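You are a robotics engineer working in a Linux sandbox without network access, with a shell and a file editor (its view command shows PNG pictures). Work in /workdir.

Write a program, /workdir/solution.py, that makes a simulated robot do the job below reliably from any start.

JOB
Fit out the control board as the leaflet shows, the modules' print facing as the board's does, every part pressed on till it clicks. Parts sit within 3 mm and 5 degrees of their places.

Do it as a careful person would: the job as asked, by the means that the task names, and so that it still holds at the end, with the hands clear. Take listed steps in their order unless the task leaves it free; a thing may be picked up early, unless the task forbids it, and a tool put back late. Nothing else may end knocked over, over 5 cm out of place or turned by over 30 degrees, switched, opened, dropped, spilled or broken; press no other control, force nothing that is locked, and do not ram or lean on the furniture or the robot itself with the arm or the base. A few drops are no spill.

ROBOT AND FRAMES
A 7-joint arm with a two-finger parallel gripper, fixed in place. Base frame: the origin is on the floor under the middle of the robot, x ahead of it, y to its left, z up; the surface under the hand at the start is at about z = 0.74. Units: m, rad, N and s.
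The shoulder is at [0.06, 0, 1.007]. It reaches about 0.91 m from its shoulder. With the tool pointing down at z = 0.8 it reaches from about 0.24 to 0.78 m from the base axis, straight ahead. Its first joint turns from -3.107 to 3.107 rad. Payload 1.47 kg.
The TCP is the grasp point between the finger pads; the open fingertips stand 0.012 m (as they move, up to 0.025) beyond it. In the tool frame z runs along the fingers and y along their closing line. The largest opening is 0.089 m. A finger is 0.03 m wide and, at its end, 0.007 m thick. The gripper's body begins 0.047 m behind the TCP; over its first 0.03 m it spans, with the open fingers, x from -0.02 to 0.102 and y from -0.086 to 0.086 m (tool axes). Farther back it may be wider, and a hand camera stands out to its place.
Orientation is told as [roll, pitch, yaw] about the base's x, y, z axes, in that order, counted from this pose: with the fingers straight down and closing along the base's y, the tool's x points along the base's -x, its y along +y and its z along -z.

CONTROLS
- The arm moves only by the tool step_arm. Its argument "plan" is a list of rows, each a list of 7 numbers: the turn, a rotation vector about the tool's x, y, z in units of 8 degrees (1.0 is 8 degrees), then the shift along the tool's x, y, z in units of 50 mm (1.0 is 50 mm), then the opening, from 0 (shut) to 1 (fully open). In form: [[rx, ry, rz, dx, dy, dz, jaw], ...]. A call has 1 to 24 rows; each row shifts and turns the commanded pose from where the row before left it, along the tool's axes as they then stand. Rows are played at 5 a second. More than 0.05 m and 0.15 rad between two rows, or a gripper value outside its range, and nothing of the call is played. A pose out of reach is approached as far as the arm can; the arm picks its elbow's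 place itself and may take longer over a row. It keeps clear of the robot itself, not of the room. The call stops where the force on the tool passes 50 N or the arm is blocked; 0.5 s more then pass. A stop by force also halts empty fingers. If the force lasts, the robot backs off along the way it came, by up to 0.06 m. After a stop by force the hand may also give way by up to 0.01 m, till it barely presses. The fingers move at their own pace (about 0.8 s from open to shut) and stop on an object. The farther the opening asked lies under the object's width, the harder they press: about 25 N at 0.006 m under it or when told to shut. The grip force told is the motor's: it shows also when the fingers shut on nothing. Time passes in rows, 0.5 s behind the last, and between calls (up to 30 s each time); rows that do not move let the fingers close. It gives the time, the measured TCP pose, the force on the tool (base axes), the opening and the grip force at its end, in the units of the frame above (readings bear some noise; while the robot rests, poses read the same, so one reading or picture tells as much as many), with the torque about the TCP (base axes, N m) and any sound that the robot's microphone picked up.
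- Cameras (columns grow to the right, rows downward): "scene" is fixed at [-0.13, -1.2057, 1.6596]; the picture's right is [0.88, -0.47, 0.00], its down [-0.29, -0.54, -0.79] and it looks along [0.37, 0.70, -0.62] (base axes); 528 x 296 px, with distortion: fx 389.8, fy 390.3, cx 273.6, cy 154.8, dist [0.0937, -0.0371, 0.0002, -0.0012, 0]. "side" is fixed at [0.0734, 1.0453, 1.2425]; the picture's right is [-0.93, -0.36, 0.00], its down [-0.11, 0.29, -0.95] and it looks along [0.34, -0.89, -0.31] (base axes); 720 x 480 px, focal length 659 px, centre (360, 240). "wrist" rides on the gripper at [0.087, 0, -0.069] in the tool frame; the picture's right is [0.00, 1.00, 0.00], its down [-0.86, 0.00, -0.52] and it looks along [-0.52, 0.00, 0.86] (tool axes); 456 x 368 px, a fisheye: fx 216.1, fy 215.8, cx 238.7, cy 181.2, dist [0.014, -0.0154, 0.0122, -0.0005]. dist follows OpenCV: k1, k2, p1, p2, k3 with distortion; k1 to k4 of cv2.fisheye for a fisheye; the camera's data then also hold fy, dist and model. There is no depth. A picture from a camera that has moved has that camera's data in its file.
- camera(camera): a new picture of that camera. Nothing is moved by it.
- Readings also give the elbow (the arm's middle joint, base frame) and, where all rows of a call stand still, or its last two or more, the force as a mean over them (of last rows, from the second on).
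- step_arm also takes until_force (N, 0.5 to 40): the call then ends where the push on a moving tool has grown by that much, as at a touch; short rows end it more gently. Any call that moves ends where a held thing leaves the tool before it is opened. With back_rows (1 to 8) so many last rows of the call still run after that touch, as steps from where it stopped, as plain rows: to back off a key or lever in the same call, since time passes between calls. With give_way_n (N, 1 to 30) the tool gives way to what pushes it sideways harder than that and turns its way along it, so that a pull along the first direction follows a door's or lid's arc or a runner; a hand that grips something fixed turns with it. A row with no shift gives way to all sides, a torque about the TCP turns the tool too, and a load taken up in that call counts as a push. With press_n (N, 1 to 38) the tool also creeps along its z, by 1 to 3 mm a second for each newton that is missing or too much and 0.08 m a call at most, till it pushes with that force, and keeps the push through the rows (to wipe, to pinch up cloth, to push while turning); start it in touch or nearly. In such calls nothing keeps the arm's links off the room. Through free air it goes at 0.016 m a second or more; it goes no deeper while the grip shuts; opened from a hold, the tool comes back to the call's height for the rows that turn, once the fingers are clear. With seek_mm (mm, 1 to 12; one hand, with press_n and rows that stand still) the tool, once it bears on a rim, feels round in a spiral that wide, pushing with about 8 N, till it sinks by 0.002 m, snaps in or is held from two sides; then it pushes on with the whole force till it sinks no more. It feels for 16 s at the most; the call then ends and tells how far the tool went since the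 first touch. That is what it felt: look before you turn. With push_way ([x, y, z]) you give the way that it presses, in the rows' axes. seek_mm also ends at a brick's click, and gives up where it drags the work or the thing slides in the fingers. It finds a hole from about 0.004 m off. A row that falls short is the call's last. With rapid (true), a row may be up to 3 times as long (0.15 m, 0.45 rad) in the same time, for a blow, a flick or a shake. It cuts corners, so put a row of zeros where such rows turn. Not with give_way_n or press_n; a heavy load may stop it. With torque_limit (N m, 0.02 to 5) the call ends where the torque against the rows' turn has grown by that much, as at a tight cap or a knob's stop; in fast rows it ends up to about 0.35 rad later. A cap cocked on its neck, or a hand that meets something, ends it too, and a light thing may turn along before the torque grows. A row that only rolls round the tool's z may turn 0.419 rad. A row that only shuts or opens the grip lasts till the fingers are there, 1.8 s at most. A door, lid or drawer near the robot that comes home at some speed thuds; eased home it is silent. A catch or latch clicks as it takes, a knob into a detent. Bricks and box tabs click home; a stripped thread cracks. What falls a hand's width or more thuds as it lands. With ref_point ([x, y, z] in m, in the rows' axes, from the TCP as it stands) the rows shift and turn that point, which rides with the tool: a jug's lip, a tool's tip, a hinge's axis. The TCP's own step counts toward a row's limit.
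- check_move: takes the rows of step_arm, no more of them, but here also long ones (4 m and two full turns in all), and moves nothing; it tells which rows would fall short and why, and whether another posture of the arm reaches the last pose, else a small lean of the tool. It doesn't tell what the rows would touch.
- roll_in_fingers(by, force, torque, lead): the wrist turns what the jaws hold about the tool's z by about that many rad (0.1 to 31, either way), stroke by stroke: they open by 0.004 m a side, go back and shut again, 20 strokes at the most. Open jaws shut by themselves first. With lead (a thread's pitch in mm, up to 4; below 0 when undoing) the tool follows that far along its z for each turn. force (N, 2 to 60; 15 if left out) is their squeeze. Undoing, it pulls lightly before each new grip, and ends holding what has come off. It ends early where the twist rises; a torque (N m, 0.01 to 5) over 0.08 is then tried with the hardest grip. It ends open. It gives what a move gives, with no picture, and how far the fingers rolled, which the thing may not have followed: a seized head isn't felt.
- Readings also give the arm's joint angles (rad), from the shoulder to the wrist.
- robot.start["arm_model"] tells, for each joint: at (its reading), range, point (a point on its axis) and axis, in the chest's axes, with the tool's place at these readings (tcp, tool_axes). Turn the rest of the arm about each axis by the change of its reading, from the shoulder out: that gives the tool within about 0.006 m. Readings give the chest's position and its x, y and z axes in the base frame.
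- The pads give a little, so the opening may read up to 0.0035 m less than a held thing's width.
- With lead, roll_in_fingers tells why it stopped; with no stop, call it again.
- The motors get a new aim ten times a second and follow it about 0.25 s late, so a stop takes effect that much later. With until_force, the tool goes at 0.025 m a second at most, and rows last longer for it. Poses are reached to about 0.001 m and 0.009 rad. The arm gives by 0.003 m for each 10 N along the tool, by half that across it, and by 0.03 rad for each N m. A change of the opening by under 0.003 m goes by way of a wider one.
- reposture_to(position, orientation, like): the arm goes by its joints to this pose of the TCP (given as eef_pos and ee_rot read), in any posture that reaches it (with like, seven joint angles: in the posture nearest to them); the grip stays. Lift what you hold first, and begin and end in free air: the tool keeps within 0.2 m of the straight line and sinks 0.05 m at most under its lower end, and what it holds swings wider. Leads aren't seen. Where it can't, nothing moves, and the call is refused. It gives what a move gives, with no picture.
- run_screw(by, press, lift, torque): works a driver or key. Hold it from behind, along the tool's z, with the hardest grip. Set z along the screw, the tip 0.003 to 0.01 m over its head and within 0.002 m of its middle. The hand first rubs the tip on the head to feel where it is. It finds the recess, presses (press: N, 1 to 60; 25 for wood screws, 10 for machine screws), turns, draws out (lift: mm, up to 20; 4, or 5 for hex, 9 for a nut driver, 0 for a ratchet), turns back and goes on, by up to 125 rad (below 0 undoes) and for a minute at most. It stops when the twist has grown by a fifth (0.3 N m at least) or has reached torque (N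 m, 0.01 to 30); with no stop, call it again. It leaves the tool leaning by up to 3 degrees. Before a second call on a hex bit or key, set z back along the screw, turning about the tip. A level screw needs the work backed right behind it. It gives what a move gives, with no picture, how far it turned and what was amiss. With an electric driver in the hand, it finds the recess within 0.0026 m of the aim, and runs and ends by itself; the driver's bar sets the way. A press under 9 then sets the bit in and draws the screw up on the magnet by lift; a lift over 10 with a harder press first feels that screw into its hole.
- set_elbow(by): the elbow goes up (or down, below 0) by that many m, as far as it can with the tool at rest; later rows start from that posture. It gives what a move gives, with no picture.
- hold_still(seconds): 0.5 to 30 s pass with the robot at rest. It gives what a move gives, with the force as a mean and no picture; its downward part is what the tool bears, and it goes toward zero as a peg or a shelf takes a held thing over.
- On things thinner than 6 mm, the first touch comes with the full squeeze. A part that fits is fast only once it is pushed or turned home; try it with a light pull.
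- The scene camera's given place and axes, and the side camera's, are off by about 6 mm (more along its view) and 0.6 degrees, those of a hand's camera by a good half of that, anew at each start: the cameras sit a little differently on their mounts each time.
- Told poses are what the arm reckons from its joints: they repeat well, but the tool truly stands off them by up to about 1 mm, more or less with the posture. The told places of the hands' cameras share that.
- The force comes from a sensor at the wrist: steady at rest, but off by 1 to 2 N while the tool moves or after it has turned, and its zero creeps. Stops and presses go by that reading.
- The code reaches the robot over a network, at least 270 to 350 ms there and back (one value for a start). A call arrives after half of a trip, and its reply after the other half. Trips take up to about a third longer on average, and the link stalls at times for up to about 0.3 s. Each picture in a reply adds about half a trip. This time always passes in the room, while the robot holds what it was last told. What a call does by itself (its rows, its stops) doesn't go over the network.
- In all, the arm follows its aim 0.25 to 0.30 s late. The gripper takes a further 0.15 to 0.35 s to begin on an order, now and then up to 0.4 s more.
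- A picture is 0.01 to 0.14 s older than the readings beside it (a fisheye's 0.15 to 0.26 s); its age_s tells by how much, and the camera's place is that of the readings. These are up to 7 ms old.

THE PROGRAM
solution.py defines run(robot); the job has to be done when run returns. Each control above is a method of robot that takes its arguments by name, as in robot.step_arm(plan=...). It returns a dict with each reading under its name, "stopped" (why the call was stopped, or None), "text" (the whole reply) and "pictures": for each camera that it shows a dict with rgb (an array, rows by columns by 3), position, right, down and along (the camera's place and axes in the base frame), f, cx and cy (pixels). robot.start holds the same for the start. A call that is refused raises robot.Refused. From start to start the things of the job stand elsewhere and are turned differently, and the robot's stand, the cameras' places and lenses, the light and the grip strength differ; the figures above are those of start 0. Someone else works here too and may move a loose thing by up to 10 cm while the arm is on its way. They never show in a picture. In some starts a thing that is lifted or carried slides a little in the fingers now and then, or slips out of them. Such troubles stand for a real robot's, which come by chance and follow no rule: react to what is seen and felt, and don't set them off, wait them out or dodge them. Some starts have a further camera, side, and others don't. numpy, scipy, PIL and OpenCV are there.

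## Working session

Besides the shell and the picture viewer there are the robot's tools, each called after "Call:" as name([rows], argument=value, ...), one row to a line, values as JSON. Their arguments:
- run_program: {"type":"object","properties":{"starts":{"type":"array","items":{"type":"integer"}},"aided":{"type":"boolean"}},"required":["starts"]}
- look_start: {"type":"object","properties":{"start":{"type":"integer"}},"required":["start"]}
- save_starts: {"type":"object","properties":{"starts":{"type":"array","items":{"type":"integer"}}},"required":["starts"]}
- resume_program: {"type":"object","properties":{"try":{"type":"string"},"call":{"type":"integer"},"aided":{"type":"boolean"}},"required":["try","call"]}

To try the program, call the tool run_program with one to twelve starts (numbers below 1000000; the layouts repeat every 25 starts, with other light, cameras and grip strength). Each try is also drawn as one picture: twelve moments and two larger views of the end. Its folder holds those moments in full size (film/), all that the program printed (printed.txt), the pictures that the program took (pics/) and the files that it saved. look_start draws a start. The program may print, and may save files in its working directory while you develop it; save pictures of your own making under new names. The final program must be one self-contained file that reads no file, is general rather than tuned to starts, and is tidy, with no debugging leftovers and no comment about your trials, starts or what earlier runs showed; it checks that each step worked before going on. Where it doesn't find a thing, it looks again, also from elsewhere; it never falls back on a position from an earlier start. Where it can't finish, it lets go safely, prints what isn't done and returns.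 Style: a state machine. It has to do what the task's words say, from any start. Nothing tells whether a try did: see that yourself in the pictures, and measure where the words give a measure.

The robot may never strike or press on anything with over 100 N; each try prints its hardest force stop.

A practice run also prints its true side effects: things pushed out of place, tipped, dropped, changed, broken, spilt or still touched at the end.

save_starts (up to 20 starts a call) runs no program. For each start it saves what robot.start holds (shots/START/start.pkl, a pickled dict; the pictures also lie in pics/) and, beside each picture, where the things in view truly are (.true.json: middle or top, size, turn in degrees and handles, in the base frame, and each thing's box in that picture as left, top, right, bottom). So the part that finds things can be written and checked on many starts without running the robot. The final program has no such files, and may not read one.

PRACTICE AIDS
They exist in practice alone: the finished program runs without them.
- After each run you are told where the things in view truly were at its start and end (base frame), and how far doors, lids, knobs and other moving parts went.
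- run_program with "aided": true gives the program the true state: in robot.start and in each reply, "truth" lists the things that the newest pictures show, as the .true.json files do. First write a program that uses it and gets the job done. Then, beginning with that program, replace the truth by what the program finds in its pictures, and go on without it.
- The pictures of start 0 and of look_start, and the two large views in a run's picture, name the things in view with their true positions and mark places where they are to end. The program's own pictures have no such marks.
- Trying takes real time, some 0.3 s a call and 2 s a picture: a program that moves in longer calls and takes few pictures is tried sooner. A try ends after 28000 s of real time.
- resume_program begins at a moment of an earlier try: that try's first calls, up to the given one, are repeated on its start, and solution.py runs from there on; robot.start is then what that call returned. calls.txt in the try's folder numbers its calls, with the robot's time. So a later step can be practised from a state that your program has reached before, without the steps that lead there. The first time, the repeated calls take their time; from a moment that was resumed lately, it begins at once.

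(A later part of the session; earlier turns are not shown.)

```bash
cd /workdir; cat src/a_geom.py src/b_view.py src/c_shape.py
```

```text
import contextlib
import copy
import itertools
import math
from collections import Counter, namedtuple
from enum import Enum
from functools import cached_property, lru_cache

import cv2
import numpy as np
from scipy import ndimage
from scipy.spatial import KDTree
from scipy.spatial.transform import Rotation

MM = 1e-3
DEG = math.pi / 180
EX, EY, EZ = np.eye(3)
CORNERS = np.array(list(itertools.product((-1, 1), repeat=3)), float)
WIRE_CUBE = np.array([p for p in itertools.product(np.linspace(-1, 1, 7), repeat=3) if np.sum(np.abs(p) == 1) > 1])
HALF_TURN = np.diag([-1.0, -1.0, 1.0, 1.0])
BENCH_Z = 0.74


# --------------------------------------------------------------------------- geometry

def rot(vector):
    """Rotation matrix of a rotation vector."""
    return cv2.Rodrigues(np.asarray(vector, float))[0]


def rotvec(matrix):
    return Rotation.from_matrix(matrix[:3, :3]).as_rotvec()


def pose(position=(0, 0, 0), axes=None):
    out = np.eye(4)
    out[:3, 3] = position
    if axes is not None:
        out[:3, :3] = axes
    return out


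def inv(frame):
    return pose(-frame[:3, :3].T @ frame[:3, 3], frame[:3, :3].T)


def apply(frame, points):
    return np.asarray(points) @ frame[:3, :3].T + frame[:3, 3]


def shifted(frame, offset):
    return pose(frame[:3, 3] + offset, frame[:3, :3])


def unit(vector):
    return vector / max(np.linalg.norm(vector), 1e-12)


def heading(angle):
    return np.array([math.cos(angle), math.sin(angle), 0.0])


def azimuth(vector):
    return math.atan2(vector[1], vector[0])


def wrap(angle):
    return (angle + math.pi) % (2 * math.pi) - math.pi


def cross(a, b):
    return np.array([a[1] * b[2] - a[2] * b[1], a[2] * b[0] - a[0] * b[2], a[0] * b[1] - a[1] * b[0]])


def between(a, b, share):
    """Pose that lies a share of the straight way from a to b."""
    turn = rot(rotvec(a[:3, :3].T @ b[:3, :3]) * share)
    return pose(a[:3, 3] + share * (b[:3, 3] - a[:3, 3]), a[:3, :3] @ turn)


def apart(a, b):
    """Distance and angle between two poses."""
    return np.linalg.norm(a[:3, 3] - b[:3, 3]), np.linalg.norm(rotvec(a[:3, :3].T @ b[:3, :3]))


class Boxes:
    """A set of oriented boxes, for clearance checks."""

    def __init__(self, frames=(), halves=()):
        self.frames = np.array(frames, float).reshape(-1, 4, 4)
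        self.halves = np.array(halves, float).reshape(-1, 3)

    def __add__(self, other):
        return Boxes(np.concatenate([self.frames, other.frames]), np.concatenate([self.halves, other.halves]))

    def at(self, *frames):
        return Boxes([frame @ self.frames for frame in frames], [self.halves] * len(frames))

    def hide(self, points, eye):
        """Which points lie in or behind a box as seen from the eye."""
        back = self.frames[:, :3, :3].transpose(0, 2, 1)
        pace = 1 / (back @ (points - eye).T + 1e-12)
        middle, width = back @ (self.frames[:, :3, 3:] - eye[:, None]) * pace, self.halves[..., None] * np.abs(pace)
        enter, leave = (middle - width).max(1), (middle + width).min(1)
        return ((enter < leave) & (enter < 1) & (leave > 0)).any(0)

    def distances(self, points):
        """From each point to each box."""
        local = np.einsum("...bi,bij->...bj", points[..., None, :] - self.frames[:, :3, 3], self.frames[:, :3, :3])
        return np.linalg.norm(np.maximum(np.abs(local) - self.halves, 0), axis=-1)

    def near(self, point, distance):
        keep = self.distances(point) < distance
        return Boxes(self.frames[keep], self.halves[keep])

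    def corners(self):
        turned = (CORNERS * self.halves[:, None]) @ self.frames[:, :3, :3].transpose(0, 2, 1)
        return (turned + self.frames[:, None, :3, 3]).reshape(-1, 3)

    def lowest(self):
        return self.corners()[:, 2].min()

    def grown(self, by):
        return Boxes(self.frames, self.halves + by)

    def gap(self, other, enough=0.05):
        """Least clearance to another set by separating axes; below zero where they overlap."""
        rough = other.distances(self.frames[:, :3, 3]) - np.linalg.norm(self.halves, axis=1)[:, None]
        i, j = np.nonzero(rough < enough)
        if not len(i):
            return enough
        a = self.frames[i, :3, :3].transpose(0, 2, 1)
        b = other.frames[j, :3, :3].transpose(0, 2, 1)
        mixed = np.cross(a[:, :, None], b[:, None]).reshape(-1, 9, 3)
        length = np.linalg.norm(mixed, axis=2, keepdims=True)
        axes = np.concatenate([a, b, np.where(length > 1e-3, mixed / np.maximum(length, 1e-3), a[:, :1])], 1)
        spans = (np.abs(axes @ a.transpose(0, 2, 1)) @ self.halves[i, :, None]
                 + np.abs(axes @ b.transpose(0, 2, 1)) @ other.halves[j, :, None])
        offsets = other.frames[j, :3, 3:] - self.frames[i, :3, 3:]
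        return min(enough, float((np.abs(axes @ offsets) - spans).max(1).min()))


# --------------------------------------------------------------------------- arm and hand

SHOULDER = np.array([0.06, 0.0, 1.007])
UPPER_ARM = (0.293, 0.0525)
FOREARM = (0.3425, -0.0775)
WRIST = (0.247, 0.076)
JOINT_LOW = np.array([-2.85, -1.82, -2.85, 0.15, -2.0, -1.45, -2.85])
JOINT_HIGH = np.array([2.85, 1.85, 2.85, 3.08, 2.0, 2.90, 2.85])
ELBOW_BACK = -0.06
FULL_OPENING = 0.0888
FINGER_STEPS = ((0.0, 0.014, 0.007), (0.014, 0.036, 0.013), (0.036, 0.050, 0.025), (0.050, 0.090, 0.038))
TOOL_DOWN = np.diag([-1.0, 1.0, -1.0])


def tool_axes(facing, lean=0.0):
    """Tool axes with the camera's side toward `facing` and the fingers leaning that way."""
    return rot(EZ * (facing + math.pi)) @ TOOL_DOWN @ rot(EY * lean)


def forward(q):
    """Tool pose, elbow point and wrist point at the joint angles q."""
    axes = rot(EZ * q[0]) @ rot(EY * q[1]) @ rot(EZ * q[2])
    elbow = SHOULDER + axes @ [UPPER_ARM[1], 0, UPPER_ARM[0]]
    axes = axes @ rot(EY * q[3])
    wrist = elbow + axes @ [FOREARM[1], 0, FOREARM[0]]
    axes = axes @ rot(EZ * q[4]) @ rot(EY * q[5])
    return pose(wrist + axes @ [-WRIST[1], 0, WRIST[0]], axes @ rot(EZ * (q[6] + math.pi))), elbow, wrist


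def posture(tool, slack=0.004):
    """Elbow-up joint angles that reach a tool pose, or None."""
    upper, fore = math.hypot(*UPPER_ARM), math.hypot(*FOREARM)
    along = tool[:3, 2]
    flange = tool[:3, 3] - WRIST[0] * along - SHOULDER
    best = None
    for bend in (1, -1):
        out = unit(cross(along, cross(EZ, flange)))
        for _ in range(25):
            wrist = flange - WRIST[1] * out
            span = np.linalg.norm(wrist)
            reach = min(max(span, 0.1), upper + fore - slack)
            slope = math.atan2(math.hypot(wrist[0], wrist[1]), wrist[2])
            q2 = (slope - math.acos((upper ** 2 + reach ** 2 - fore ** 2) / (2 * upper * reach))
                  - math.atan2(UPPER_ARM[1], UPPER_ARM[0]))
            dip = (slope + math.acos((fore ** 2 + reach ** 2 - upper ** 2) / (2 * fore * reach))
                   - math.atan2(FOREARM[1], FOREARM[0]))
            q1 = azimuth(wrist)
            axis5 = math.sin(dip) * heading(q1) + math.cos(dip) * EZ
            axis6 = bend * unit(cross(axis5, along))
            change = cross(along, axis6) - out
            out = unit(out + 0.7 * change)
            if change @ change < 1e-6:
                break
        else:
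            continue
        axis4 = heading(q1 + math.pi / 2)
        q = np.array([q1, q2, 0.0, dip - q2, math.atan2(cross(axis4, axis6) @ axis5, axis4 @ axis6),
                      bend * math.acos(min(1.0, axis5 @ along)),
                      math.atan2(cross(out, tool[:3, 0]) @ along, out @ tool[:3, 0])])
        fits = np.all(q > JOINT_LOW) and np.all(q < JOINT_HIGH) and forward(q)[1][0] > ELBOW_BACK
        if fits and 0.13 < span <= upper + fore - slack and (best is None or abs(q[4]) < abs(best[4]) - 0.5):
            best = q
        if best is not None and abs(best[4]) < 1.5:
            break
    return best


def reachable(*tools):
    return all(posture(tool, 0.008) is not None for tool in tools)


def fingertip(opening):
    """How far the fingertips stand beyond the TCP at an opening."""
    return math.sqrt(0.055 ** 2 - (opening / 2 - 0.009) ** 2) - 0.030


def spanned(spans):
    spans = np.array(spans)
    return Boxes([pose(middle) for middle in spans.mean(1)], np.abs(spans[:, 1] - spans[:, 0]) / 2)


@lru_cache(64)
def fingers(opening):
    """Both fingers with their knuckles, in the tool frame."""
    tip, half = fingertip(opening), opening / 2
    return spanned([((-0.0155, side * half, tip - back), (0.0155, side * (half + thick), tip - front))
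                    for side in (1, -1) for front, back, thick in FINGER_STEPS])


@lru_cache(64)
def hand(opening):
    """The hand with its fingers, its camera and the wrist, in the tool frame."""
    return fingers(opening) + spanned([((-0.027, -0.052, -0.078), (0.027, 0.052, -0.046)),
                                       ((-0.040, -0.055, -0.160), (0.040, 0.055, -0.078)),
                                       ((-0.058, -0.020, -0.135), (-0.030, 0.020, -0.085)),
                                       ((-0.048, -0.048, -0.290), (0.048, 0.048, -0.160)),
                                       ((0.070, -0.020, -0.100), (0.116, 0.020, -0.058)),
                                       ((0.030, -0.012, -0.135), (0.095, 0.012, -0.085))])


def forearm(q):
    """A box round the forearm at the joint angles q."""
    _, elbow, wrist = forward(q)
    along = unit(wrist - elbow)
    side = unit(cross(along, elbow - SHOULDER))
    return Boxes([pose((elbow + wrist) / 2, np.array([along, side, cross(along, side)]).T)],
                 [[math.hypot(*FOREARM) / 2 + 0.04, 0.065, 0.06]])


# --------------------------------------------------------------------------- pictures

CAMERA_MOUNT = pose([0.0871, 0.0, -0.0685], rot(-EY * 31.15 * DEG) @ rot(EZ * 90 * DEG))


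def sample(image, pixels, outside=0.0, smooth=cv2.INTER_LINEAR):
    """Values of an image at an array of pixel positions."""
    flat = np.asarray(pixels, np.float32).reshape(-1, 2)
    padded = np.zeros((len(flat) // 256 + 1, 256, 2), np.float32)
    padded.reshape(-1, 2)[:len(flat)] = flat
    out = cv2.remap(image, padded, None, smooth, borderMode=cv2.BORDER_CONSTANT, borderValue=(outside,) * 4)
    return out.reshape((-1,) + image.shape[2:])[:len(flat)].reshape(np.shape(pixels)[:-1] + image.shape[2:])


def lattice(xs, ys, z=0.0):
    """Points on a level grid, indexed by x and y."""
    return np.stack(np.broadcast_arrays(np.asarray(xs)[:, None], np.asarray(ys)[None], z), -1)


class View:
    """One picture with its camera; `opening` is the gripper's for a picture from the hand."""

    def __init__(self, picture, opening=None, correction=np.eye(4)):
        axes = np.array([picture["right"], picture["down"], picture["along"]], float).T
        self.told = pose(picture["position"], Rotation.from_matrix(axes).as_matrix())
        self.frame = self.told @ correction
        self.focal = np.array([picture["f"], picture.get("fy", picture["f"])])
        self.centre = np.array([picture["cx"], picture["cy"]])
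        self.dist = [float(k) for k in picture.get("dist", np.zeros(5))]
        self.fisheye = picture.get("model") == "fisheye"
        self.rgb = np.asarray(picture["rgb"], np.float32)
        self.field = self.open = np.zeros(self.rgb.shape[:2], np.uint8)
        self.field[3:-3, 3:-3] = 1
        self.hues = None
        self.shaded = self.compared = self.changed = False
        if opening is not None:
            self.mask_hand(opening)

    @property
    def eye(self):
        return self.frame[:3, 3]

    @property
    def tool(self):
        return self.told @ inv(CAMERA_MOUNT)

    @cached_property
    def grain(self):
        """At each pixel the doubled direction across an edge; its length nears 1 on a clear edge."""
        tone = cv2.GaussianBlur(np.log(self.rgb + (10 if self.shaded else 25)), (0, 0), 0.7)
        dx, dy = (cv2.Sobel(tone, cv2.CV_32F, *order, scale=1 / 8) for order in ((1, 0), (0, 1)))
        xx, yy, xy = (dx * dx).mean(2), (dy * dy).mean(2), (dx * dy).mean(2)
        nearby = cv2.GaussianBlur(xx + yy, (0, 0), 1.5)
        return np.dstack([xx - yy, 2 * xy]) / (0.8 * (xx + yy) + 0.3 * nearby + 0.03 ** 2)[..., None]

    def mask_hand(self, opening):
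        """Leave out the lens's black rim, the gripper's body and the fingers."""
        rows, columns = np.indices(self.field.shape)
        across, down = (columns - self.centre[0]) / self.focal[0], (rows - self.centre[1]) / self.focal[1]
        self.field[(np.hypot(across, down) > 1.11) | (down > 0.60)] = 0
        self.open = self.field * (self.silhouettes(fingers(opening).grown(MM).at(self.tool)) == 0)

    def in_shade(self, with_fingers=False):
        """The same view, set to show a thing in the shade of the hand or between its fingers."""
        view = copy.copy(self)
        view.open, view.shaded = self.field if with_fingers else self.open, True
        vars(view).pop("grain", None)
        return view

    def compare(self, earlier, movables):
        """Mark what differs from an earlier view from the same place, leaving out things that are known to move."""
        now, then = (cv2.GaussianBlur(np.log(view.rgb + 20), (0, 0), 1) for view in (self, earlier))
        self.compared = (self.open * earlier.open > 0) & (self.silhouettes(movables) == 0)
        then += np.median((now - then)[self.compared], 0)
        slack = np.ones((5, 5), np.uint8)
        excess = [a - cv2.dilate(b, slack) for a, b in ((now, then), (then, now), (-now, -then), (-then, -now))]
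        self.changed = ndimage.binary_closing(np.max(excess, (0, 3)) > 0.06, slack)

    def silhouettes(self, boxes):
        """Mask of the pixels that some boxes cover."""
        mask = np.zeros(self.field.shape, np.uint8)
        for frame, half in zip(boxes.frames, boxes.halves):
            outline = self.project(apply(frame, WIRE_CUBE * half))
            cv2.fillConvexPoly(mask, cv2.convexHull(outline.round().astype(np.int32)), 1)
        return mask

    def project(self, points):
        local = (np.asarray(points) - self.eye) @ self.frame[:3, :3]
        k = self.dist
        side = np.maximum(np.hypot(local[..., 0], local[..., 1]), 1e-9)
        if self.fisheye:
            angle = np.minimum(np.arctan2(side, local[..., 2]), 1.6)
            s = angle * angle
            radius = angle * (1 + s * (k[0] + s * (k[1] + s * (k[2] + s * k[3]))))
        else:
            slope = np.minimum(side / np.maximum(local[..., 2], 1e-9), 1.5)
            s = slope * slope
            radius = slope * (1 + s * (k[0] + s * (k[1] + s * k[4])))
        return local[..., :2] * (radius / side)[..., None] * self.focal + self.centre

    def sees(self, points, screens=Boxes()):
        """Which points are in the picture and not behind one of the boxes."""
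        seen = sample(self.open, self.project(points), smooth=cv2.INTER_NEAREST) > 0
        seen[seen] = ~screens.hide(points[seen], self.eye)
        return seen


PAINTS = {"plate": (193, 205, 190), "paper": (180, 183, 162), "pink": (215, 150, 150), "white": (200, 213, 205),
          "grey": (152, 163, 147), "metal": (145, 155, 144), "black": (56, 63, 57), "label": (48, 84, 128),
          "slate": (105, 128, 130), "teal": (34, 138, 135), "orange": (205, 112, 38), "red": (180, 54, 45),
          "blue": (48, 82, 152), "yellow": (205, 188, 58), "amber": (225, 198, 60), "brown": (113, 89, 66),
          "cream": (228, 230, 180), "green": (80, 175, 106), "circuit": (24, 68, 40), "purple": (124, 94, 163)}


class Palette:
    """Tells how well the colour of a pixel suits a paint, under the light that the board's plate shows."""

    STEP = np.array([0.04, 0.04, 0.12])
    LOW = np.array([-1.8, -1.8, 2.4])
    SIZE = (86, 72, 30)

    def __init__(self, plate, bench):
        self.gain = PAINTS["plate"] / plate
        self.bench = bench * self.gain
        self.chance = np.random.default_rng(0).normal(size=(6, 20000, 3))
        level, shade = self.chance[:2, :, :1]
        self.ground, self.board = (self.density(colour * np.exp(0.2 * level - 0.45 * np.maximum(shade - 0.6, 0)), cast)
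                                   for colour, cast in ((self.bench, 0.008), (np.multiply(PAINTS["plate"], 0.85), 0.02)))

    def cells(self, rgb):
        tone = np.log(np.maximum(rgb, 0) + 12)
        place = np.stack([tone[..., 0] - tone[..., 1], tone[..., 2] - tone[..., 1], tone.mean(-1)], -1)
        return np.ravel_multi_index(np.moveaxis(((place - self.LOW) / self.STEP).astype(int), -1, 0), self.SIZE, "clip")

    def density(self, colours, cast):
        colours = np.minimum(colours * (1 + cast * self.chance[4]) + 1.2 * self.chance[5], 255 * self.gain)
        counts = np.bincount(self.cells(colours), minlength=math.prod(self.SIZE)) / len(colours)
        return ndimage.gaussian_filter(counts.reshape(self.SIZE), 0.4 + 20 * cast).ravel()

    @lru_cache(256)
    def table(self, paint, lit, wary=0.03):
        """Chance for each colour cell that it shows a paint and not the bench or, the more `wary`, the board.

        Faces that look up are lit and may glare; the others are dim and take on the bench's colour."""
        if paint == "bench":
            return np.float32(self.ground / (self.ground + 2e-4))
        level, gloss, bounce, vivid = self.chance[:4, :, :1]
        colours = PAINTS[paint] * np.divide(PAINTS[paint], max(PAINTS[paint])) ** (0.08 * vivid + 0.03)
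        if lit:
            colours = (colours * np.exp(0.17 * level - 0.04)) ** 2.2 + (30 * np.exp(gloss)) ** 2.2
            likely, rare = self.density(colours ** (1 / 2.2), 0.02), 6e-5
        else:
            tint = (self.bench / self.bench[1]) ** np.clip(0.45 - 0.25 * level + 0.25 * bounce, 0, 1.5)
            likely, rare = self.density(colours * np.exp(0.38 * level - 0.88) * tint + 3 * gloss - 1, 0.035), 3e-5
        return np.float32(likely / (likely + self.ground + wary * self.board + rare))

    def hues(self, view):
        if view.hues is None:
            view.hues = self.cells(cv2.GaussianBlur(view.rgb, (0, 0), 0.7) * self.gain).astype(np.float32)
        return view.hues

    def suits(self, view, pixels, paint, lit=True):
        """From 0 to 1 for each pixel."""
        table = np.maximum(self.table(paint, True), self.table(paint, False)) if view.shaded else self.table(paint, lit)
        return table[sample(self.hues(view), pixels, smooth=cv2.INTER_NEAREST).astype(int)]

    def stands_out(self, view, looks, cluttered):
        """Image of how likely each pixel is to show something new with one of some (paint, lit) pairs."""
        hues = self.hues(view).astype(int)
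        plain, wary = (np.max([self.table(*look, wary) for look in looks], 0)[hues] for wary in (0.0, 0.4))
        return np.where(cluttered, wary, plain) * np.where(view.compared, view.changed, 1 - np.float32(0.3) * cluttered)


# --------------------------------------------------------------------------- shapes

Block = namedtuple("Block", "paint middle half bevel")


def block(paint, width, depth, low, high=None, x=0.0, y=0.0, bevel=0.0):
    """A painted box, in mm; without a top it is a flat patch of print or the mouth of a socket."""
    high = low if high is None else high
    return Block(paint, np.array([x, y, (low + high) / 2]) * MM, np.array([width, depth, high - low]) / 2 * MM,
                 bevel * MM)


def spread(half, pitch):
    """Evenly spaced places between -half and half."""
    count = max(1, round(2 * half / pitch))
    return (2 * np.arange(count) + 1 - count) * half / count


class Shape:
    """A thing made of blocks, with sample points on its edges and faces.

    Its origin is the middle of its foot, its first block is its body, and `telltale` is the block whose colour
    shows best from above."""

    def __init__(self, *blocks, pitch=0.003, telltale=0):
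        self.blocks, self.body, self.telltale = blocks, blocks[0], blocks[telltale]
        self.looks = {(b.paint, lit) for b in blocks for lit in (True, False)
                      if b is self.body or b.half[2] == 0 and np.prod(b.half[:2] / self.body.half[:2]) > 0.55}
        solid = [b for b in blocks if b.half[2] > 0]
        patches = [b for b in blocks if b.half[2] == 0]
        self.boxes = Boxes([pose(b.middle) for b in solid], [b.half for b in solid])
        self.core, self.hull = self.boxes.grown(-0.15 * MM), self.boxes.grown(0.7 * pitch)
        self.corners = self.boxes.corners()
        low, high = self.corners.min(0), self.corners.max(0)
        self.middle, self.half = (low + high) / 2, (high - low) / 2
        edges, faces = [], []
        for b in blocks:
            flat = b.half[2] == 0
            for along, u, v in ((EX, EY, EZ), (EY, EX, EZ), (EZ, EX, EY)):
                for n1, n2 in itertools.product((u, -u), (v,) if flat else (v, -v)):
                    edges += [(b.middle + b.half * (n1 + n2) + s * along, along, n1, n2, b.bevel, b.paint == "line")
                              for s in spread(b.half @ along - b.bevel, pitch) if b.half @ along > 0]
                for normal in (along, -along):
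                    faces += [(b.middle + b.half * normal + s * u + t * v, normal, b)
                              for s in spread(b.half @ u, 2 * pitch) for t in spread(b.half @ v, 2 * pitch)
                              if b.paint in PAINTS and (normal[2] > 0 or not flat)]
        faces = [(point, normal, b.paint) for point, normal, b in faces if not any(
            np.all(np.abs(point - o.middle) < o.half + 1.1 * MM) for o in patches if o.half[0] < b.half[0])]
        self.edges = [np.array(column) for column in zip(*edges)]
        self.faces = [np.array(column) for column in zip(*faces)]
        self.halo = self.edges[0] + 1.3 * pitch * (self.edges[2] + self.edges[3])

    def outline(self, eye):
        """Edge points seen from a place in the shape's frame, their directions, and which are printed lines."""
        seen = ~self.core.hide(self.edges[0], eye)
        points, along, n1, n2, bevel, printed = (column[seen] for column in self.edges)
        a, b = (np.sum((eye - points) * n, 1, keepdims=True) for n in (n1, n2))
        bulge = np.where(a * b > 0, (n1 + n2) / math.sqrt(2), (abs(b) * n1 + abs(a) * n2) / (np.hypot(a, b) + 1e-9))
        return points + bevel[:, None] * (bulge - n1 - n2), along, printed

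    def surface(self, eye):
        """Face points seen from a place in the shape's frame, their normals, paints, and how squarely they show."""
        points, normals, paints = self.faces
        square = np.sum((eye - points) * normals, 1) / np.linalg.norm(eye - points, axis=1)
        seen = square > 0.15
        seen[seen] = ~self.core.hide(points[seen], eye)
        return points[seen], normals[seen], paints[seen], square[seen]

    def surround(self, eye):
        """Points that show just outside the shape."""
        return self.halo[~self.hull.hide(eye + 3 * (self.halo - eye), eye)]

    def resting(self, up, spot, yaw=0.0):
        """Pose of the shape with its direction `up` upward and its middle over a spot on a level surface."""
        level = unit(EY - up * up[1]) if abs(up[1]) < 0.9 else unit(EX - up * up[0])
        axes = rot(EZ * yaw) @ np.array([cross(level, up), level, up])
        return pose(spot + EZ * np.max((self.middle - self.corners) @ up) - axes @ self.middle, axes)
```

```bash
cd /workdir; cat src/d_parts.py src/e_fit.py
```

```text
# --------------------------------------------------------------------------- the kit, as the leaflet shows it

def module(paint, width, height, *details, bevel=0.3, telltale=0):
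    """A rail module: a body on two lips, of which the far one is notched for the board's key peg."""
    stub = width / 2 - 4.5
    return Shape(block(paint, width, 50, 5.5, height, bevel=bevel), block(paint, width - 1, 4.4, 0, 5.5, y=-21.2),
                 *[block(paint, stub, 4.4, 0, 5.5, x=side * (4 + stub / 2), y=21.2) for side in (-1, 1)], *details,
                 telltale=telltale)


def terminal(paint):
    return module(paint, 18, 31, block(paint, 18, 24, 31, 43.1, bevel=1), block("white", 14, 8, 43.8), bevel=1.2)


def io_module(paint):
    return module(paint, 30, 57.1, block("any", 10, 31.3, 57.1, x=4.3))


def relay_base(paint):
    return module(paint, 32, 27, *[block("any", 3.6, 21.3, 27, x=x) for x in (-7, 7)])


BREAKER = module("white", 36, 48.7, block("white", 36, 28, 48.7, 62.7, bevel=1.2),
                 block("black", 29.6, 6.8, 62.7, 69.3, y=-7.4, bevel=1), bevel=1.2)
SUPPLY = module("metal", 46, 71.1, block("label", 43.6, 32, 71.5), block("lettering", 36, 5.6, 71.5, y=10.7),
                block("lettering", 22, 4.8, 71.5, x=7, y=-10.6), bevel=1.2, telltale=4)
LOGIC = module("grey", 70, 61, block("any", 7.3, 14.3, 61, x=23), block("slate", 42, 8.8, 61.3, x=-11, y=11.2),
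               block("white", 27.8, 8.7, 61.3, x=-16.7, y=-10.4))
FUSE_BASE = module("brown", 20, 31, block("any", 9.3, 25.3, 31))
BUTTONS = module("green", 66, 27, block("circuit", 62.7, 45, 28), block("black", 58, 10.6, 27, 38, y=16.6, bevel=1),
                 *[block("black", 15.4, 15.4, 27, 33.8, x=x, y=-4.8) for x in (-15.2, 15.2)],
                 block("green", 11.6, 11.6, 31, 40.4, x=-15.2, y=-4.8, bevel=3),
                 block("red", 11.6, 11.6, 31, 40.4, x=15.2, y=-4.8, bevel=3), bevel=1.2, telltale=-1)
PLUG = Shape(block("green", 14, 35, 6.8, 24.7, bevel=1), block("green", 8.8, 30, 0, 6.8))
MEMORY = Shape(block("purple", 10, 20, 6.8, 30.7, bevel=2), block("metal", 6, 13.4, 0, 6.8), pitch=0.002)
RELAY = Shape(block("amber", 23.2, 29, 10.7, 40.7, bevel=1.8), block("black", 24, 29.8, 6.8, 10.7, bevel=0.5),
              *[block("any", 2, 20, 0, 6.8, x=x) for x in (-7, 7)], block("any", 7.4, 7.4, 41.1))
FUSE = Shape(block("black", 14, 30, 6.8, 26.7, bevel=1.2), block("black", 8, 24, 0, 6.8), block("grey", 4, 20, 27))

Item = namedtuple("Item", "name shape host place")
KIT = (Item("circuit breaker", BREAKER, None, (-104, 56, 14)),
       Item("power supply", SUPPLY, None, (-55, 56, 14)),
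       Item("logic controller", LOGIC, None, (11, 56, 14)),
       Item("input module", io_module("teal"), None, (69, 56, 14)),
       Item("output module", io_module("orange"), None, (107, 56, 14)),
       Item("red terminal", terminal("red"), None, (-117, -56, 14)),
       Item("blue terminal", terminal("blue"), None, (-91, -56, 14)),
       Item("yellow terminal", terminal("yellow"), None, (-65, -56, 14)),
       Item("fuse base", FUSE_BASE, None, (-38, -56, 14)),
       Item("black relay base", relay_base("black"), None, (-4, -56, 14)),
       Item("cream relay base", relay_base("cream"), None, (36, -56, 14)),
       Item("button board", BUTTONS, None, (93, -56, 14)),
       Item("input plug", PLUG, "input module", (4.3, 0, 50.3)),
       Item("output plug", PLUG, "output module", (4.3, 0, 50.3)),
       Item("memory module", MEMORY, "logic controller", (23, 0, 54.3)),
       Item("relay K1", RELAY, "black relay base", (0, 0, 20.3)),
       Item("relay K2", RELAY, "cream relay base", (0, 0, 20.3)),
       Item("fuse", FUSE, "fuse base", (0, 0, 24.3)))
ITEMS = {item.name: item for item in KIT}
KEYED_ONLY = [item for item in KIT if item.name.endswith(("terminal", "base"))]

BOARD = Shape(block("plate", 320, 230, 0, 12, bevel=1.3), block("any", 280, 18, 12, 21.8, bevel=0.6),
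              *[block("any", 284, 35, 12, 19.4, y=y) for y in (-56, 56)],
              *[block("line", 2 * item.shape.half[0] / MM, 56, 12, x=item.place[0], y=item.place[1])
                for item in KIT if not item.host], pitch=0.005)
STRIP = Shape(block("pink", 264, 50, 0, 14), pitch=0.006)
LEAFLET = Shape(block("paper", 420, 2, 6, 305), pitch=0.015)
LEAFLET_LEAN = pose(axes=rot(-EX * 30 * DEG))
LEAFLET_STAND = Boxes([pose([0, 0.07, 0.153])], [[0.212, 0.072, 0.155]])


# --------------------------------------------------------------------------- fitting shapes to edges

def trace(shape, frame, view, screens):
    """The edge points of a shape that a view shows, with their pixels and normals in the picture."""
    points, along, printed = shape.outline(apply(inv(frame), view.eye))
    points = apply(frame, points)
    pixels = view.project(points)
    tangents = view.project(points + along @ frame[:3, :3].T * MM) - pixels
    length = np.linalg.norm(tangents, axis=1)
    scale = view.focal[0] * MM / np.linalg.norm(points - view.eye, axis=1)
    keep = view.sees(points, screens) & (length > 0.3 * scale)
    return points[keep], pixels[keep], tangents[keep, ::-1] * (1, -1) / length[keep, None], printed[keep]


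def nearest_edges(view, pixels, normals, printed, radius):
    """Distance along each normal to the likeliest edge or dark line, and how clear that is (0 to 1)."""
    steps = np.arange(-round(4 * radius) - 4, round(4 * radius) + 5) * 0.5
    spots = pixels[:, None] + steps[:, None] * normals[:, None]
    aside = (normals[:, ::-1] * (1, -1))[:, None]
    profile = sum(sample(view.rgb, spots + k * aside, smooth=cv2.INTER_CUBIC) for k in (-1.2, 0, 1.2)) / 3
    grey = profile.mean(2)
    rise = np.linalg.norm(profile[:, 4:-2] + profile[:, 5:-1] - profile[:, 2:-4] - profile[:, 1:-5], axis=2) / 3
    trough = grey[:, 6:] + grey[:, :-6] - 2 * grey[:, 3:-3]
    response = np.where(printed[:, None], np.maximum(trough, 0), rise)
    before, here, after = response[:, :-2], response[:, 1:-1], response[:, 2:]
    faint = (2.5 if view.shaded else 5) + 0.06 * grey[:, 4:-4]
    clarity = here ** 2 / (here ** 2 + faint ** 2) * (here >= before) * (here > after)
    clarity *= sample(view.open, spots[:, 4:-4], smooth=cv2.INTER_NEAREST)
    pick = np.arange(len(pixels)), np.argmax(clarity * here ** 0.25 * np.exp(-0.5 * (steps[4:-4] / radius) ** 2), 1)
    fine = 0.25 * (after[pick] - before[pick]) / np.maximum(2 * here[pick] - before[pick] - after[pick], 1e-6)
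    return steps[4:-4][pick[1]] + np.clip(fine, -0.25, 0.25), clarity[pick]


def freedom(shift, turn, axes=np.eye(3)):
    """How far a pose may be off, in mm along and in degrees about the given axes, as rows of twists."""
    return np.kron(np.eye(2), axes.T) * np.r_[np.multiply(shift, MM), np.multiply(turn, DEG)][:, None]


def twisted(frame, twist, centre):
    turn = rot(twist[3:])
    return pose(centre + twist[:3] - turn @ centre, turn) @ frame


def fit(shape, start, views, moves, screens=Boxes(), radii=(3, 2, 2, 1.4, 1, 1), mount=np.zeros((0, 6))):
    """Move a shape until its edges lie on those in the pictures. Gives its pose and the share of edges found.

    With `mount`, the camera's seat on the hand is solved for as well and the views are corrected."""
    centre, count = apply(start, shape.middle), len(moves)
    state, frame, found = np.zeros(count + len(mount)), start, 0.0
    for radius in radii:
        slopes, offsets, clarities = [np.zeros((0, len(state)))], [np.zeros(0)], [np.zeros(0)]
        for view in views:
            points, pixels, normals, printed = trace(shape, frame, view, screens)
            offset, clarity = nearest_edges(view, pixels, normals, printed, radius)
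            pull = np.stack([np.sum((view.project(points + axis * 1e-5) - pixels) * normals, 1) * 1e5
                             for axis in np.eye(3)], 1)
            axes = view.frame[:3, :3]
            slopes.append(np.c_[np.c_[pull, np.cross(points - apply(frame, shape.middle), pull)] @ moves.T,
                                -np.c_[pull @ axes, np.cross(points - view.eye, pull) @ axes] @ mount.T])
            offsets.append(offset)
            clarities.append(clarity)
        slope, offset, clarity = (np.concatenate(column) for column in (slopes, offsets, clarities))
        change = np.zeros(len(state))
        for _ in range(4):
            miss = offset - slope @ change
            weight = clarity / (1 + (miss / (0.7 * radius)) ** 2) ** 2
            change = np.linalg.solve(slope.T @ (slope * weight[:, None]) + np.eye(len(state)),
                                     slope.T @ (weight * offset) - state)
        state += change
        found = float(clarity @ np.exp(-0.5 * (miss / 0.7) ** 2) / (len(miss) + 5))
        frame = twisted(start, state[:count] @ moves, centre)
        if len(mount):
            for view in views:
                view.frame = view.told @ twisted(np.eye(4), state[count:] @ mount, np.zeros(3))
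    return frame, found


def calibrate(board, views):
    """The board's pose, the share of its edges found, and the correction for the camera's seat on the hand."""
    for view in views:
        view.frame = view.told
    board, found = fit(BOARD, board, views, freedom((20, 20, 0.2), (0.05, 0.05, 5)), radii=(3, 3, 2, 2, 1.4, 1, 1),
                       mount=freedom((3, 3, 7), (0.4, 0.4, 0.4)))
    return board, found, inv(views[0].told) @ views[0].frame


def disc(radius, step):
    """Level offsets within a radius."""
    span = np.arange(-(radius // step), radius // step + 1) * step
    offsets = lattice(span, span).reshape(-1, 3)
    return offsets[np.linalg.norm(offsets, axis=1) <= radius]


def ball(radius, step):
    offsets = np.concatenate([disc(radius, step) + k * step * EZ for k in np.arange(-(radius // step), radius // step + 1)])
    return offsets[np.linalg.norm(offsets, axis=1) <= radius]


def sight_board(view, cell=0.005):
    """Rough pose of the board in one picture, and how well it matches (1 at best)."""
    xs, ys = np.arange(-0.3, 1.1, cell), np.arange(-1.0, 1.0, cell)
    plan = np.log(sample(view.rgb[..., 0], view.project(lattice(xs, ys, BENCH_Z + 0.014))) + 30)
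    span = np.arange(-40, 41) * cell
    best = (0.0, None)
    for yaw in np.arange(-90, 90, 3) * DEG:
        x, y, _ = np.abs(lattice(span, span) @ rot(EZ * yaw)).transpose(2, 0, 1)
        pattern = ((x < 0.16) & (y < 0.115)) - 1.3 * ((x < 0.143) & (np.abs(y - 0.056) < 0.0175))
        match = cv2.matchTemplate(plan, pattern.astype(np.float32), cv2.TM_CCOEFF_NORMED)
        i, j = np.unravel_index(match.argmax(), match.shape)
        if match[i, j] > best[0]:
            best = (float(match[i, j]), pose([xs[i + 40], ys[j + 40], BENCH_Z], rot(EZ * yaw)))
    match, board = best
    if board is not None and board[:3, 1] @ (board[:3, 3] - SHOULDER) < 0:
        board = board @ pose(axes=rot(EZ * math.pi))
    return match, board
```

```bash
cd /workdir; cat src/f_find.py
```

```text
# --------------------------------------------------------------------------- finding things

Sighting = namedtuple("Sighting", "score frame")
UNSEEN = Sighting(0.0, None)
SURE, LIKELY, FAINT = 0.6, 0.42, 0.3
CELL = 0.004
ON_LEVEL = freedom((5, 5, 0), (0, 0, 10))
ANY_WAY = freedom((5, 5, 5), (10, 10, 10))
FACES = (EZ, EX, EY, -EX, -EY, -EZ)
BOX_TURNS = [BOARD.resting(unit(np.array(up, float)), EZ, yaw)[:3, :3] for up in itertools.product(range(4), range(4), range(-3, 4))
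             if np.abs(up).max() == 3 and (up[2] >= 0 or all(up)) for yaw in np.arange(0, 360, 12) * DEG]
REACH, BLUR, OLD, SAT, WARM = 17, 0.6, 0.4, 0.3, 0.15


def best_of(sightings):
    return max(sightings, key=lambda sighting: sighting.score, default=UNSEEN)


def patch(floor, middle, radius):
    """The part of a grid round a point."""
    rows, columns = np.nonzero(np.linalg.norm((floor - middle)[..., :2], axis=2) < radius)
    return floor[rows.min():rows.max() + 1, columns.min():columns.max() + 1] if len(rows) else floor


def best_views(views, point, screens=Boxes(), count=4):
    return sorted((view for view in views if view.sees(point[None], screens)[0]),
                  key=lambda view: np.linalg.norm(view.eye - point))[:count]


class Finder:
    """Looks for things in a set of views, past what is known to stand there."""

    def __init__(self, views, palette, screens=Boxes()):
        self.views, self.palette, self.screens = views, palette, screens

    @cached_property
    def backdrops(self):
        return [view.silhouettes(self.screens.grown(MM)) for view in self.views]

    def about(self, point, count=4):
        screens = self.screens.near(point, 0.15)
        return Finder(best_views(self.views, point, screens, count), self.palette, screens)

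    def rate(self, shape, frame, offsets=np.zeros((1, 3))):
        """How well edges and colours in the pictures suit the shape, at each offset from a pose (1 at best)."""
        sums, counts = np.zeros((3, len(offsets))), np.full((3, 1), 5.0)
        thin = slice(None, None, 1 if len(offsets) == 1 else 2)
        for view in self.views:
            eye = apply(inv(frame), view.eye)
            points, _, normals, printed = trace(shape, frame, view, self.screens)
            points, (x, y) = points[~printed][thin], normals[~printed][thin].T
            grain = sample(view.grain, view.project(points + offsets[:, None]))
            sums[0] += grain[..., 0] @ (x * x - y * y) + grain[..., 1] @ (2 * x * y)
            counts[0] += len(points)
            points, normals, paints, square = shape.surface(eye)
            points, lit = apply(frame, points), normals @ frame[2, :3] > 0.4
            square = square * view.sees(points, self.screens)
            pixels = view.project(points + offsets[:, None])
            for paint, up in set(zip(paints, lit)):
                pick = (paints == paint) & (lit == up)
                sums[1] += self.palette.suits(view, pixels[:, pick], paint, up) @ square[pick]
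            counts[1] += square.sum()
            points = apply(frame, shape.surround(eye)[thin])
            pixels = view.project(points[view.sees(points, self.screens)] + offsets[:, None])
            sums[2] += self.palette.suits(view, pixels, shape.body.paint).sum(1)
            sums[2] += self.palette.suits(view, pixels, shape.body.paint, False).sum(1) / 2
            counts[2] += pixels.shape[1]
        edges, inside, outside = sums / counts
        return np.sqrt(np.maximum(edges + 0.1, 0.01) * np.maximum(inside - 0.4 * outside, 0.01))

    def judge(self, shape, frame):
        """Score of a pose; a thing has to rest on something and cannot stand inside it."""
        boxes = shape.boxes.at(frame)
        misfit = abs(min(boxes.gap(self.screens), boxes.lowest() - BENCH_Z)) - 0.004
        return Sighting(float(self.rate(shape, frame)[0]) - 25 * max(misfit, 0), frame)

    def search(self, shape, frames, offsets=np.zeros((1, 3)), keep=1):
        """The best few of some poses, each moved to its best offset."""
        scores = np.array([self.rate(shape, frame, offsets) for frame in frames])
        return [shifted(frames[k], offsets[scores[k].argmax()]) for k in np.argsort(-scores.max(1))[:keep]]

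    def refine(self, shape, frame, moves=ON_LEVEL):
        """Fit a pose to the edges and tell which way round the part stands."""
        frame = fit(shape, frame, self.views, moves, self.screens, radii=(2.5, 2, 1.4, 1))[0]
        return best_of(self.judge(shape, frame @ turn) for turn in (np.eye(4), HALF_TURN))

    def confirm(self, shape, frame, least=FAINT):
        """The pose of a resting part made exact, or None if its place is in view and it does not show there."""
        if max(view.sees(apply(frame, shape.edges[0]), self.screens).mean() for view in self.views) < 0.25:
            return frame
        seen = fit(shape, frame, self.views, freedom((1, 1, 0), (0, 0, 2)), self.screens)[0]
        distance, angle = apart(frame, seen)
        offsets = disc(0.016, 0.002)
        scores = self.rate(shape, seen, offsets)
        score = scores[np.linalg.norm(offsets, axis=1) < 0.003].max()
        return seen if score > max(least, scores.max() - 0.02) and distance < 0.004 and angle < 8 * DEG else None

    def heat(self, points, looks):
        """How much all views agree that one of some (paint, lit) pairs shows at each point."""
        flat = points.reshape(-1, 3)
        total, weight = np.zeros(len(flat)), np.full(len(flat), 0.15)
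        for view, backdrop in zip(self.views, self.backdrops):
            trust = np.minimum(1, (0.3 / np.linalg.norm(flat - view.eye, axis=1)) ** 3)
            near = trust > 0.1
            pixels = view.project(flat[near])
            trust = trust[near] * sample(view.open, pixels, smooth=cv2.INTER_NEAREST)
            total[near] += trust * sample(self.palette.stands_out(view, looks, backdrop), pixels)
            weight[near] += trust
        return (total / weight).reshape(points.shape[:-1]) ** 2

    def hot_spots(self, points, looks, size, count, depth=0.0, cell=CELL):
        """Where on a grid a patch of some size has these looks, with nothing known at a depth under it."""
        heat = self.heat(points, looks)
        warm = heat > 0.03
        warm[warm] = ~self.screens.grown(0.003).hide(points[warm] - depth * EZ, 100 * EZ)
        heat = ndimage.gaussian_filter(heat * warm, 0.5 * size / cell)
        peaks = (heat == ndimage.maximum_filter(heat, round(0.028 / cell))) & (heat > max(0.06, 0.3 * heat.max()))
        spots = points[peaks][np.argsort(-heat[peaks])]
        return list(itertools.islice((spot for spot in spots if len(best_views(self.views, spot)) > 1), count))

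    def on_bench(self, shape, up, floor, count=3):
        """Sightings of a shape that rests with its direction `up` upward somewhere on a level grid."""
        mark = shape.telltale if up is EZ else max(shape.blocks, key=lambda b: np.prod(b.half[up == 0]))
        crown = mark.middle + up * 0.8 * mark.half
        height = apply(shape.resting(up, np.zeros(3)), crown)[2]
        size = mark.half[up == 0]
        sightings = []
        for spot in self.hot_spots(floor + height * EZ, [(mark.paint, True)], np.mean(size), count, height):
            frames = [shape.resting(up, spot, yaw) for yaw in np.arange(0, 360, 15) * DEG]
            frames = [shifted(frame, spot - apply(frame, crown)) for frame in frames]
            offsets = disc(0.005 + 0.45 * np.linalg.norm(size), 0.003)
            sightings += [self.about(spot).refine(shape, frame)
                          for frame in self.about(spot, 3).search(shape, frames, offsets, keep=3)]
        return sightings

    def settle(self, shape, frame):
        """Let a rough pose tilt and rise as the pictures ask."""
        for angle in np.array([15, 10, 6]) * DEG:
            twists = np.r_[np.zeros((1, 6)), np.eye(6)[3:] * angle, -np.eye(6)[3:] * angle]
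            frames = [twisted(frame, twist, apply(frame, shape.middle)) for twist in twists]
            frame = self.search(shape, frames, ball(0.0045, 0.002))[0]
        return self.refine(shape, frame, ANY_WAY)

    def box_poses(self, shape, spot, count):
        """The likeliest poses of a box near a spot, out of all, by how well the views agree on its edges."""
        box = shape.body
        cell = 0.001 + 0.05 * max(box.half)
        spot = np.maximum(spot, (-1, -1, BENCH_Z + min(box.half) + 10 * cell))
        reach = REACH + int(np.linalg.norm(box.half) / cell) + 1
        steps = np.indices([2 * reach + 1] * 3).reshape(3, -1).T - reach
        space, strides = spot + steps * cell, (2 * reach + 1) ** np.array([2, 1, 0])
        field, weight = 0, 1
        for view in self.views:
            x, y = (view.project(spot + np.eye(3) * MM) - view.project(spot)).T
            forms = np.float32([np.outer(y, y) - np.outer(x, x), -2 * np.outer(x, y)] / (x @ x)).reshape(2, 9)
            grain = cv2.GaussianBlur(view.grain, (0, 0), BLUR * cell / MM * np.linalg.norm(x))
            grain *= (view.open * np.where(view.compared, OLD + (1 - OLD) * view.changed, 1)
                      / (np.linalg.norm(grain, axis=2) + SAT))[..., None]
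            pixels = view.project(space)
            field, weight = field + sample(grain, pixels) @ forms, weight + sample(view.open, pixels)
        field /= weight[:, None]
        solid = (self.screens.grown(-0.003).near(spot, reach * cell) + BENCH).distances(space + 0.003 * EZ).min(1) == 0
        field[solid] = -0.5 * np.eye(3).ravel()
        middles = np.flatnonzero((np.abs(steps).max(1) <= REACH) & (space[:, 2] > BENCH_Z + min(box.half) - cell))
        warmth = self.heat(space[middles], shape.looks) ** WARM
        middles, warmth = (column[warmth >= np.median(warmth)] for column in (middles, warmth))
        points, along, n1, n2 = Shape(box._replace(middle=np.zeros(3)), pitch=3 * cell).edges[:4]
        eyes = np.array([view.eye - spot for view in self.views])
        sightings = []
        for axes in BOX_TURNS:
            shows = np.mean((n1 @ axes.T @ eyes.T > 0) | (n2 @ axes.T @ eyes.T > 0), 1).astype(np.float32)
            support = np.float32([np.outer(axis, axis).ravel() for axis in axes.T]) @ field.T
            starts = (points @ axes.T / cell).round().astype(int) @ strides + along.argmax(1) * len(space)
            scores = warmth * sum(share * support.take(middles + start) for share, start in zip(shows, starts) if share > 0.2) / np.linalg.norm(shows)
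            sightings.append(Sighting(scores.max(), pose(space[middles[scores.argmax()]], axes)))
        return [sighting.frame for sighting in sorted(sightings, key=lambda sighting: -sighting.score)[:count]]

    def tumbled(self, shape, floor, count=4):
        """Sightings of a shape that lies any way, also on or against other things, over a level grid."""
        body = shape.body
        space = floor[::2, ::2, None] + np.arange(min(shape.half), 0.09 + min(shape.half), 2 * CELL)[:, None] * EZ
        sightings = []
        for spot in self.hot_spots(space, shape.looks, np.mean(shape.half), count, cell=2 * CELL):
            close = self.about(spot + 0.005 * EZ, 6)
            frames = [box @ pose(axes=turn) @ pose(-body.middle) for box in close.box_poses(shape, spot, 20)
                      for turn in Rotation.create_group("D2").as_matrix()]
            rough = best_of(close.settle(shape, frame) for frame in close.search(shape, frames, ball(0.004, 0.002), 4))
            frames = [rough.frame @ twisted(np.eye(4), np.r_[0, 0, 0, turn], shape.middle)
                      for turn in Rotation.create_group("O").as_rotvec()]
            sightings += [rough] + [close.settle(shape, frame) for frame in close.search(shape, frames, ball(0.0075, 0.0025), 4)]
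            if best_of(sightings).score > SURE:
                break
        return sightings

    def anywhere(self, shape, floor):
        """The best sighting of a shape in any pose; one that rests flat on the bench is preferred."""
        flat = best_of(sighting for up in FACES for sighting in self.on_bench(shape, up, floor))
        loose = best_of(self.tumbled(shape, floor))
        return loose if loose.score > flat.score + 0.06 else flat

    def around(self, shape, floor, spot):
        """The best sighting of a shape right at a spot or, failing that, some way round it."""
        close = self.anywhere(shape, patch(floor, spot, 0.035))
        return close if close.score > SURE + 0.1 else best_of([close, self.anywhere(shape, patch(floor, spot, 0.18))])

    def in_hand(self, shape, frame, tool):
        """Sighting of a held part that is expected at a pose but may have slid between the pads, mostly downward."""
        middle = apply(frame, shape.middle)

        def doubt(offsets, angle):
            drop = np.maximum(-offsets[..., 2:], 0)
            return 12 * np.linalg.norm(offsets + drop * EZ, axis=-1) + 2 * drop[..., 0] + 0.4 * abs(angle)

        def fitted(start, shift, turn):
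            moves = freedom((shift + 0.7, 0.3, shift), (0.2, turn, 0.2), tool[:3, :3])
            end = fit(shape, start, self.views, moves, self.screens, radii=(2.5, 2, 1.4, 1))[0]
            return Sighting(self.rate(shape, end)[0] - doubt(apply(end, shape.middle) - middle, apart(frame, end)[1]), end)

        offsets, starts = disc(0.018, 0.001)[:, :2] @ tool[:3, [0, 2]].T, []
        for angle in np.arange(-30, 31, 3) * DEG:
            turned = twisted(frame, np.r_[0, 0, 0, tool[:3, 1] * angle], middle)
            near = offsets[doubt(offsets, angle) < 0.25]
            scores = self.rate(shape, turned, near) - doubt(near, angle)
            starts.append(Sighting(scores.max(), shifted(turned, near[scores.argmax()])))
        steady = fitted(frame, 0.3, 0.3)
        slid = best_of(fitted(start.frame, 1.0, 1.5) for start in sorted(starts, key=lambda start: -start.score)[:3])
        if slid.score > max(steady.score + 0.07, FAINT):
            return slid
        return steady if steady.score > FAINT else Sighting(steady.score, frame)

    def bench(self):
        """A grid over the bench top, NaN beyond its edges, and points along these edges."""
        floor = lattice(np.arange(-0.3, 1.1, CELL), np.arange(-1.0, 1.0, CELL), BENCH_Z)
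        green = ndimage.binary_opening(self.heat(floor, [("bench", True)]) > 0.35, iterations=6)
        outside = np.ones(green.shape, np.uint8)
        cv2.fillConvexPoly(outside, cv2.convexHull(np.argwhere(green)[:, ::-1].astype(np.int32)), 0)
        beyond = ndimage.distance_transform_edt(outside)
        floor[beyond * CELL > 0.03] = np.nan
        return floor, floor[beyond == 1]

    def leaflet(self, board):
        """Pose of the leaflet's sheet, which leans behind the board."""
        frames = [board @ pose([0, 0.25, 0], rot(EZ * yaw)) @ LEAFLET_LEAN for yaw in np.arange(-24, 25, 4) * DEG]
        frame = self.search(LEAFLET, frames, disc(0.2, 0.015))[0]
        for slides in ([0.0], np.arange(-0.2, 0.2, 0.01)):
            frame = self.search(LEAFLET, [frame @ pose(slide * EX) for slide in slides])[0]
            frame = fit(LEAFLET, frame, self.views, freedom((20, 20, 0), (0, 0, 5)), radii=(10, 8, 6, 4, 3, 2))[0]
        return self.judge(LEAFLET, frame)

    def strip(self, floor):
        sightings = []
        for spot in self.hot_spots(floor + STRIP.middle, [("pink", True)], 0.1, 1):
            frames = [STRIP.resting(EZ, spot - STRIP.middle, yaw) for yaw in np.arange(0, 180, 5) * DEG]
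            frame = self.about(spot).search(STRIP, frames, disc(0.06, 0.006))[0]
            sightings.append(self.refine(STRIP, fit(STRIP, frame, self.views, ON_LEVEL, radii=(6, 4))[0]))
        return best_of(sightings)


def read_palette(views, board):
    """The palette under the present light, from the board's plate and the bench round it."""
    plate = lattice(np.arange(-0.14, 0.14, 0.005), [-0.108, -0.02, 0.02], 0.012).reshape(-1, 3)
    ring = lattice(np.arange(-0.3, 0.3, 0.008), np.arange(-0.15, 0.15, 0.008)).reshape(-1, 3)
    places = apply(board, plate), apply(board, ring[BOARD.boxes.distances(ring).min(1) > 0.015])
    return Palette(*[np.median(np.concatenate([sample(view.rgb, view.project(points[view.sees(points)]))
                                               for view in views]), 0) for points in places])


def lip_points(side):
    """Points across the middle of a module's lip at one end, from a little under it to a little over it."""
    return lattice(np.arange(-7, 8) * MM, np.arange(-2, 5.1, 0.5) * MM, side * 0.0234)[..., [0, 2, 1]]


def notched(view, shape, frame, side):
    """Whether the middle of a module's lip differs from the lip on both sides: in hue, or on a drab part in shade."""
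    lip = lip_points(side)
    wall = sample(view.rgb, view.project(apply(frame, lip[4:11] + 0.01 * EZ))).mean((0, 1))
    tones = np.log(ndimage.uniform_filter1d(sample(view.rgb, view.project(apply(frame, lip))), 4, 1) + 0.3 * wall + 4)
    tones -= (0.4 if shape.body.paint in ("black", "brown", "cream") else 0.9) * tones.mean(2, keepdims=True)
    left, right = (tones[5:10].mean(0) - stub.mean(0) for stub in (tones[:3], tones[-3:]))
    return np.sum(left * right, 1).max() > 0.24 ** 2
```

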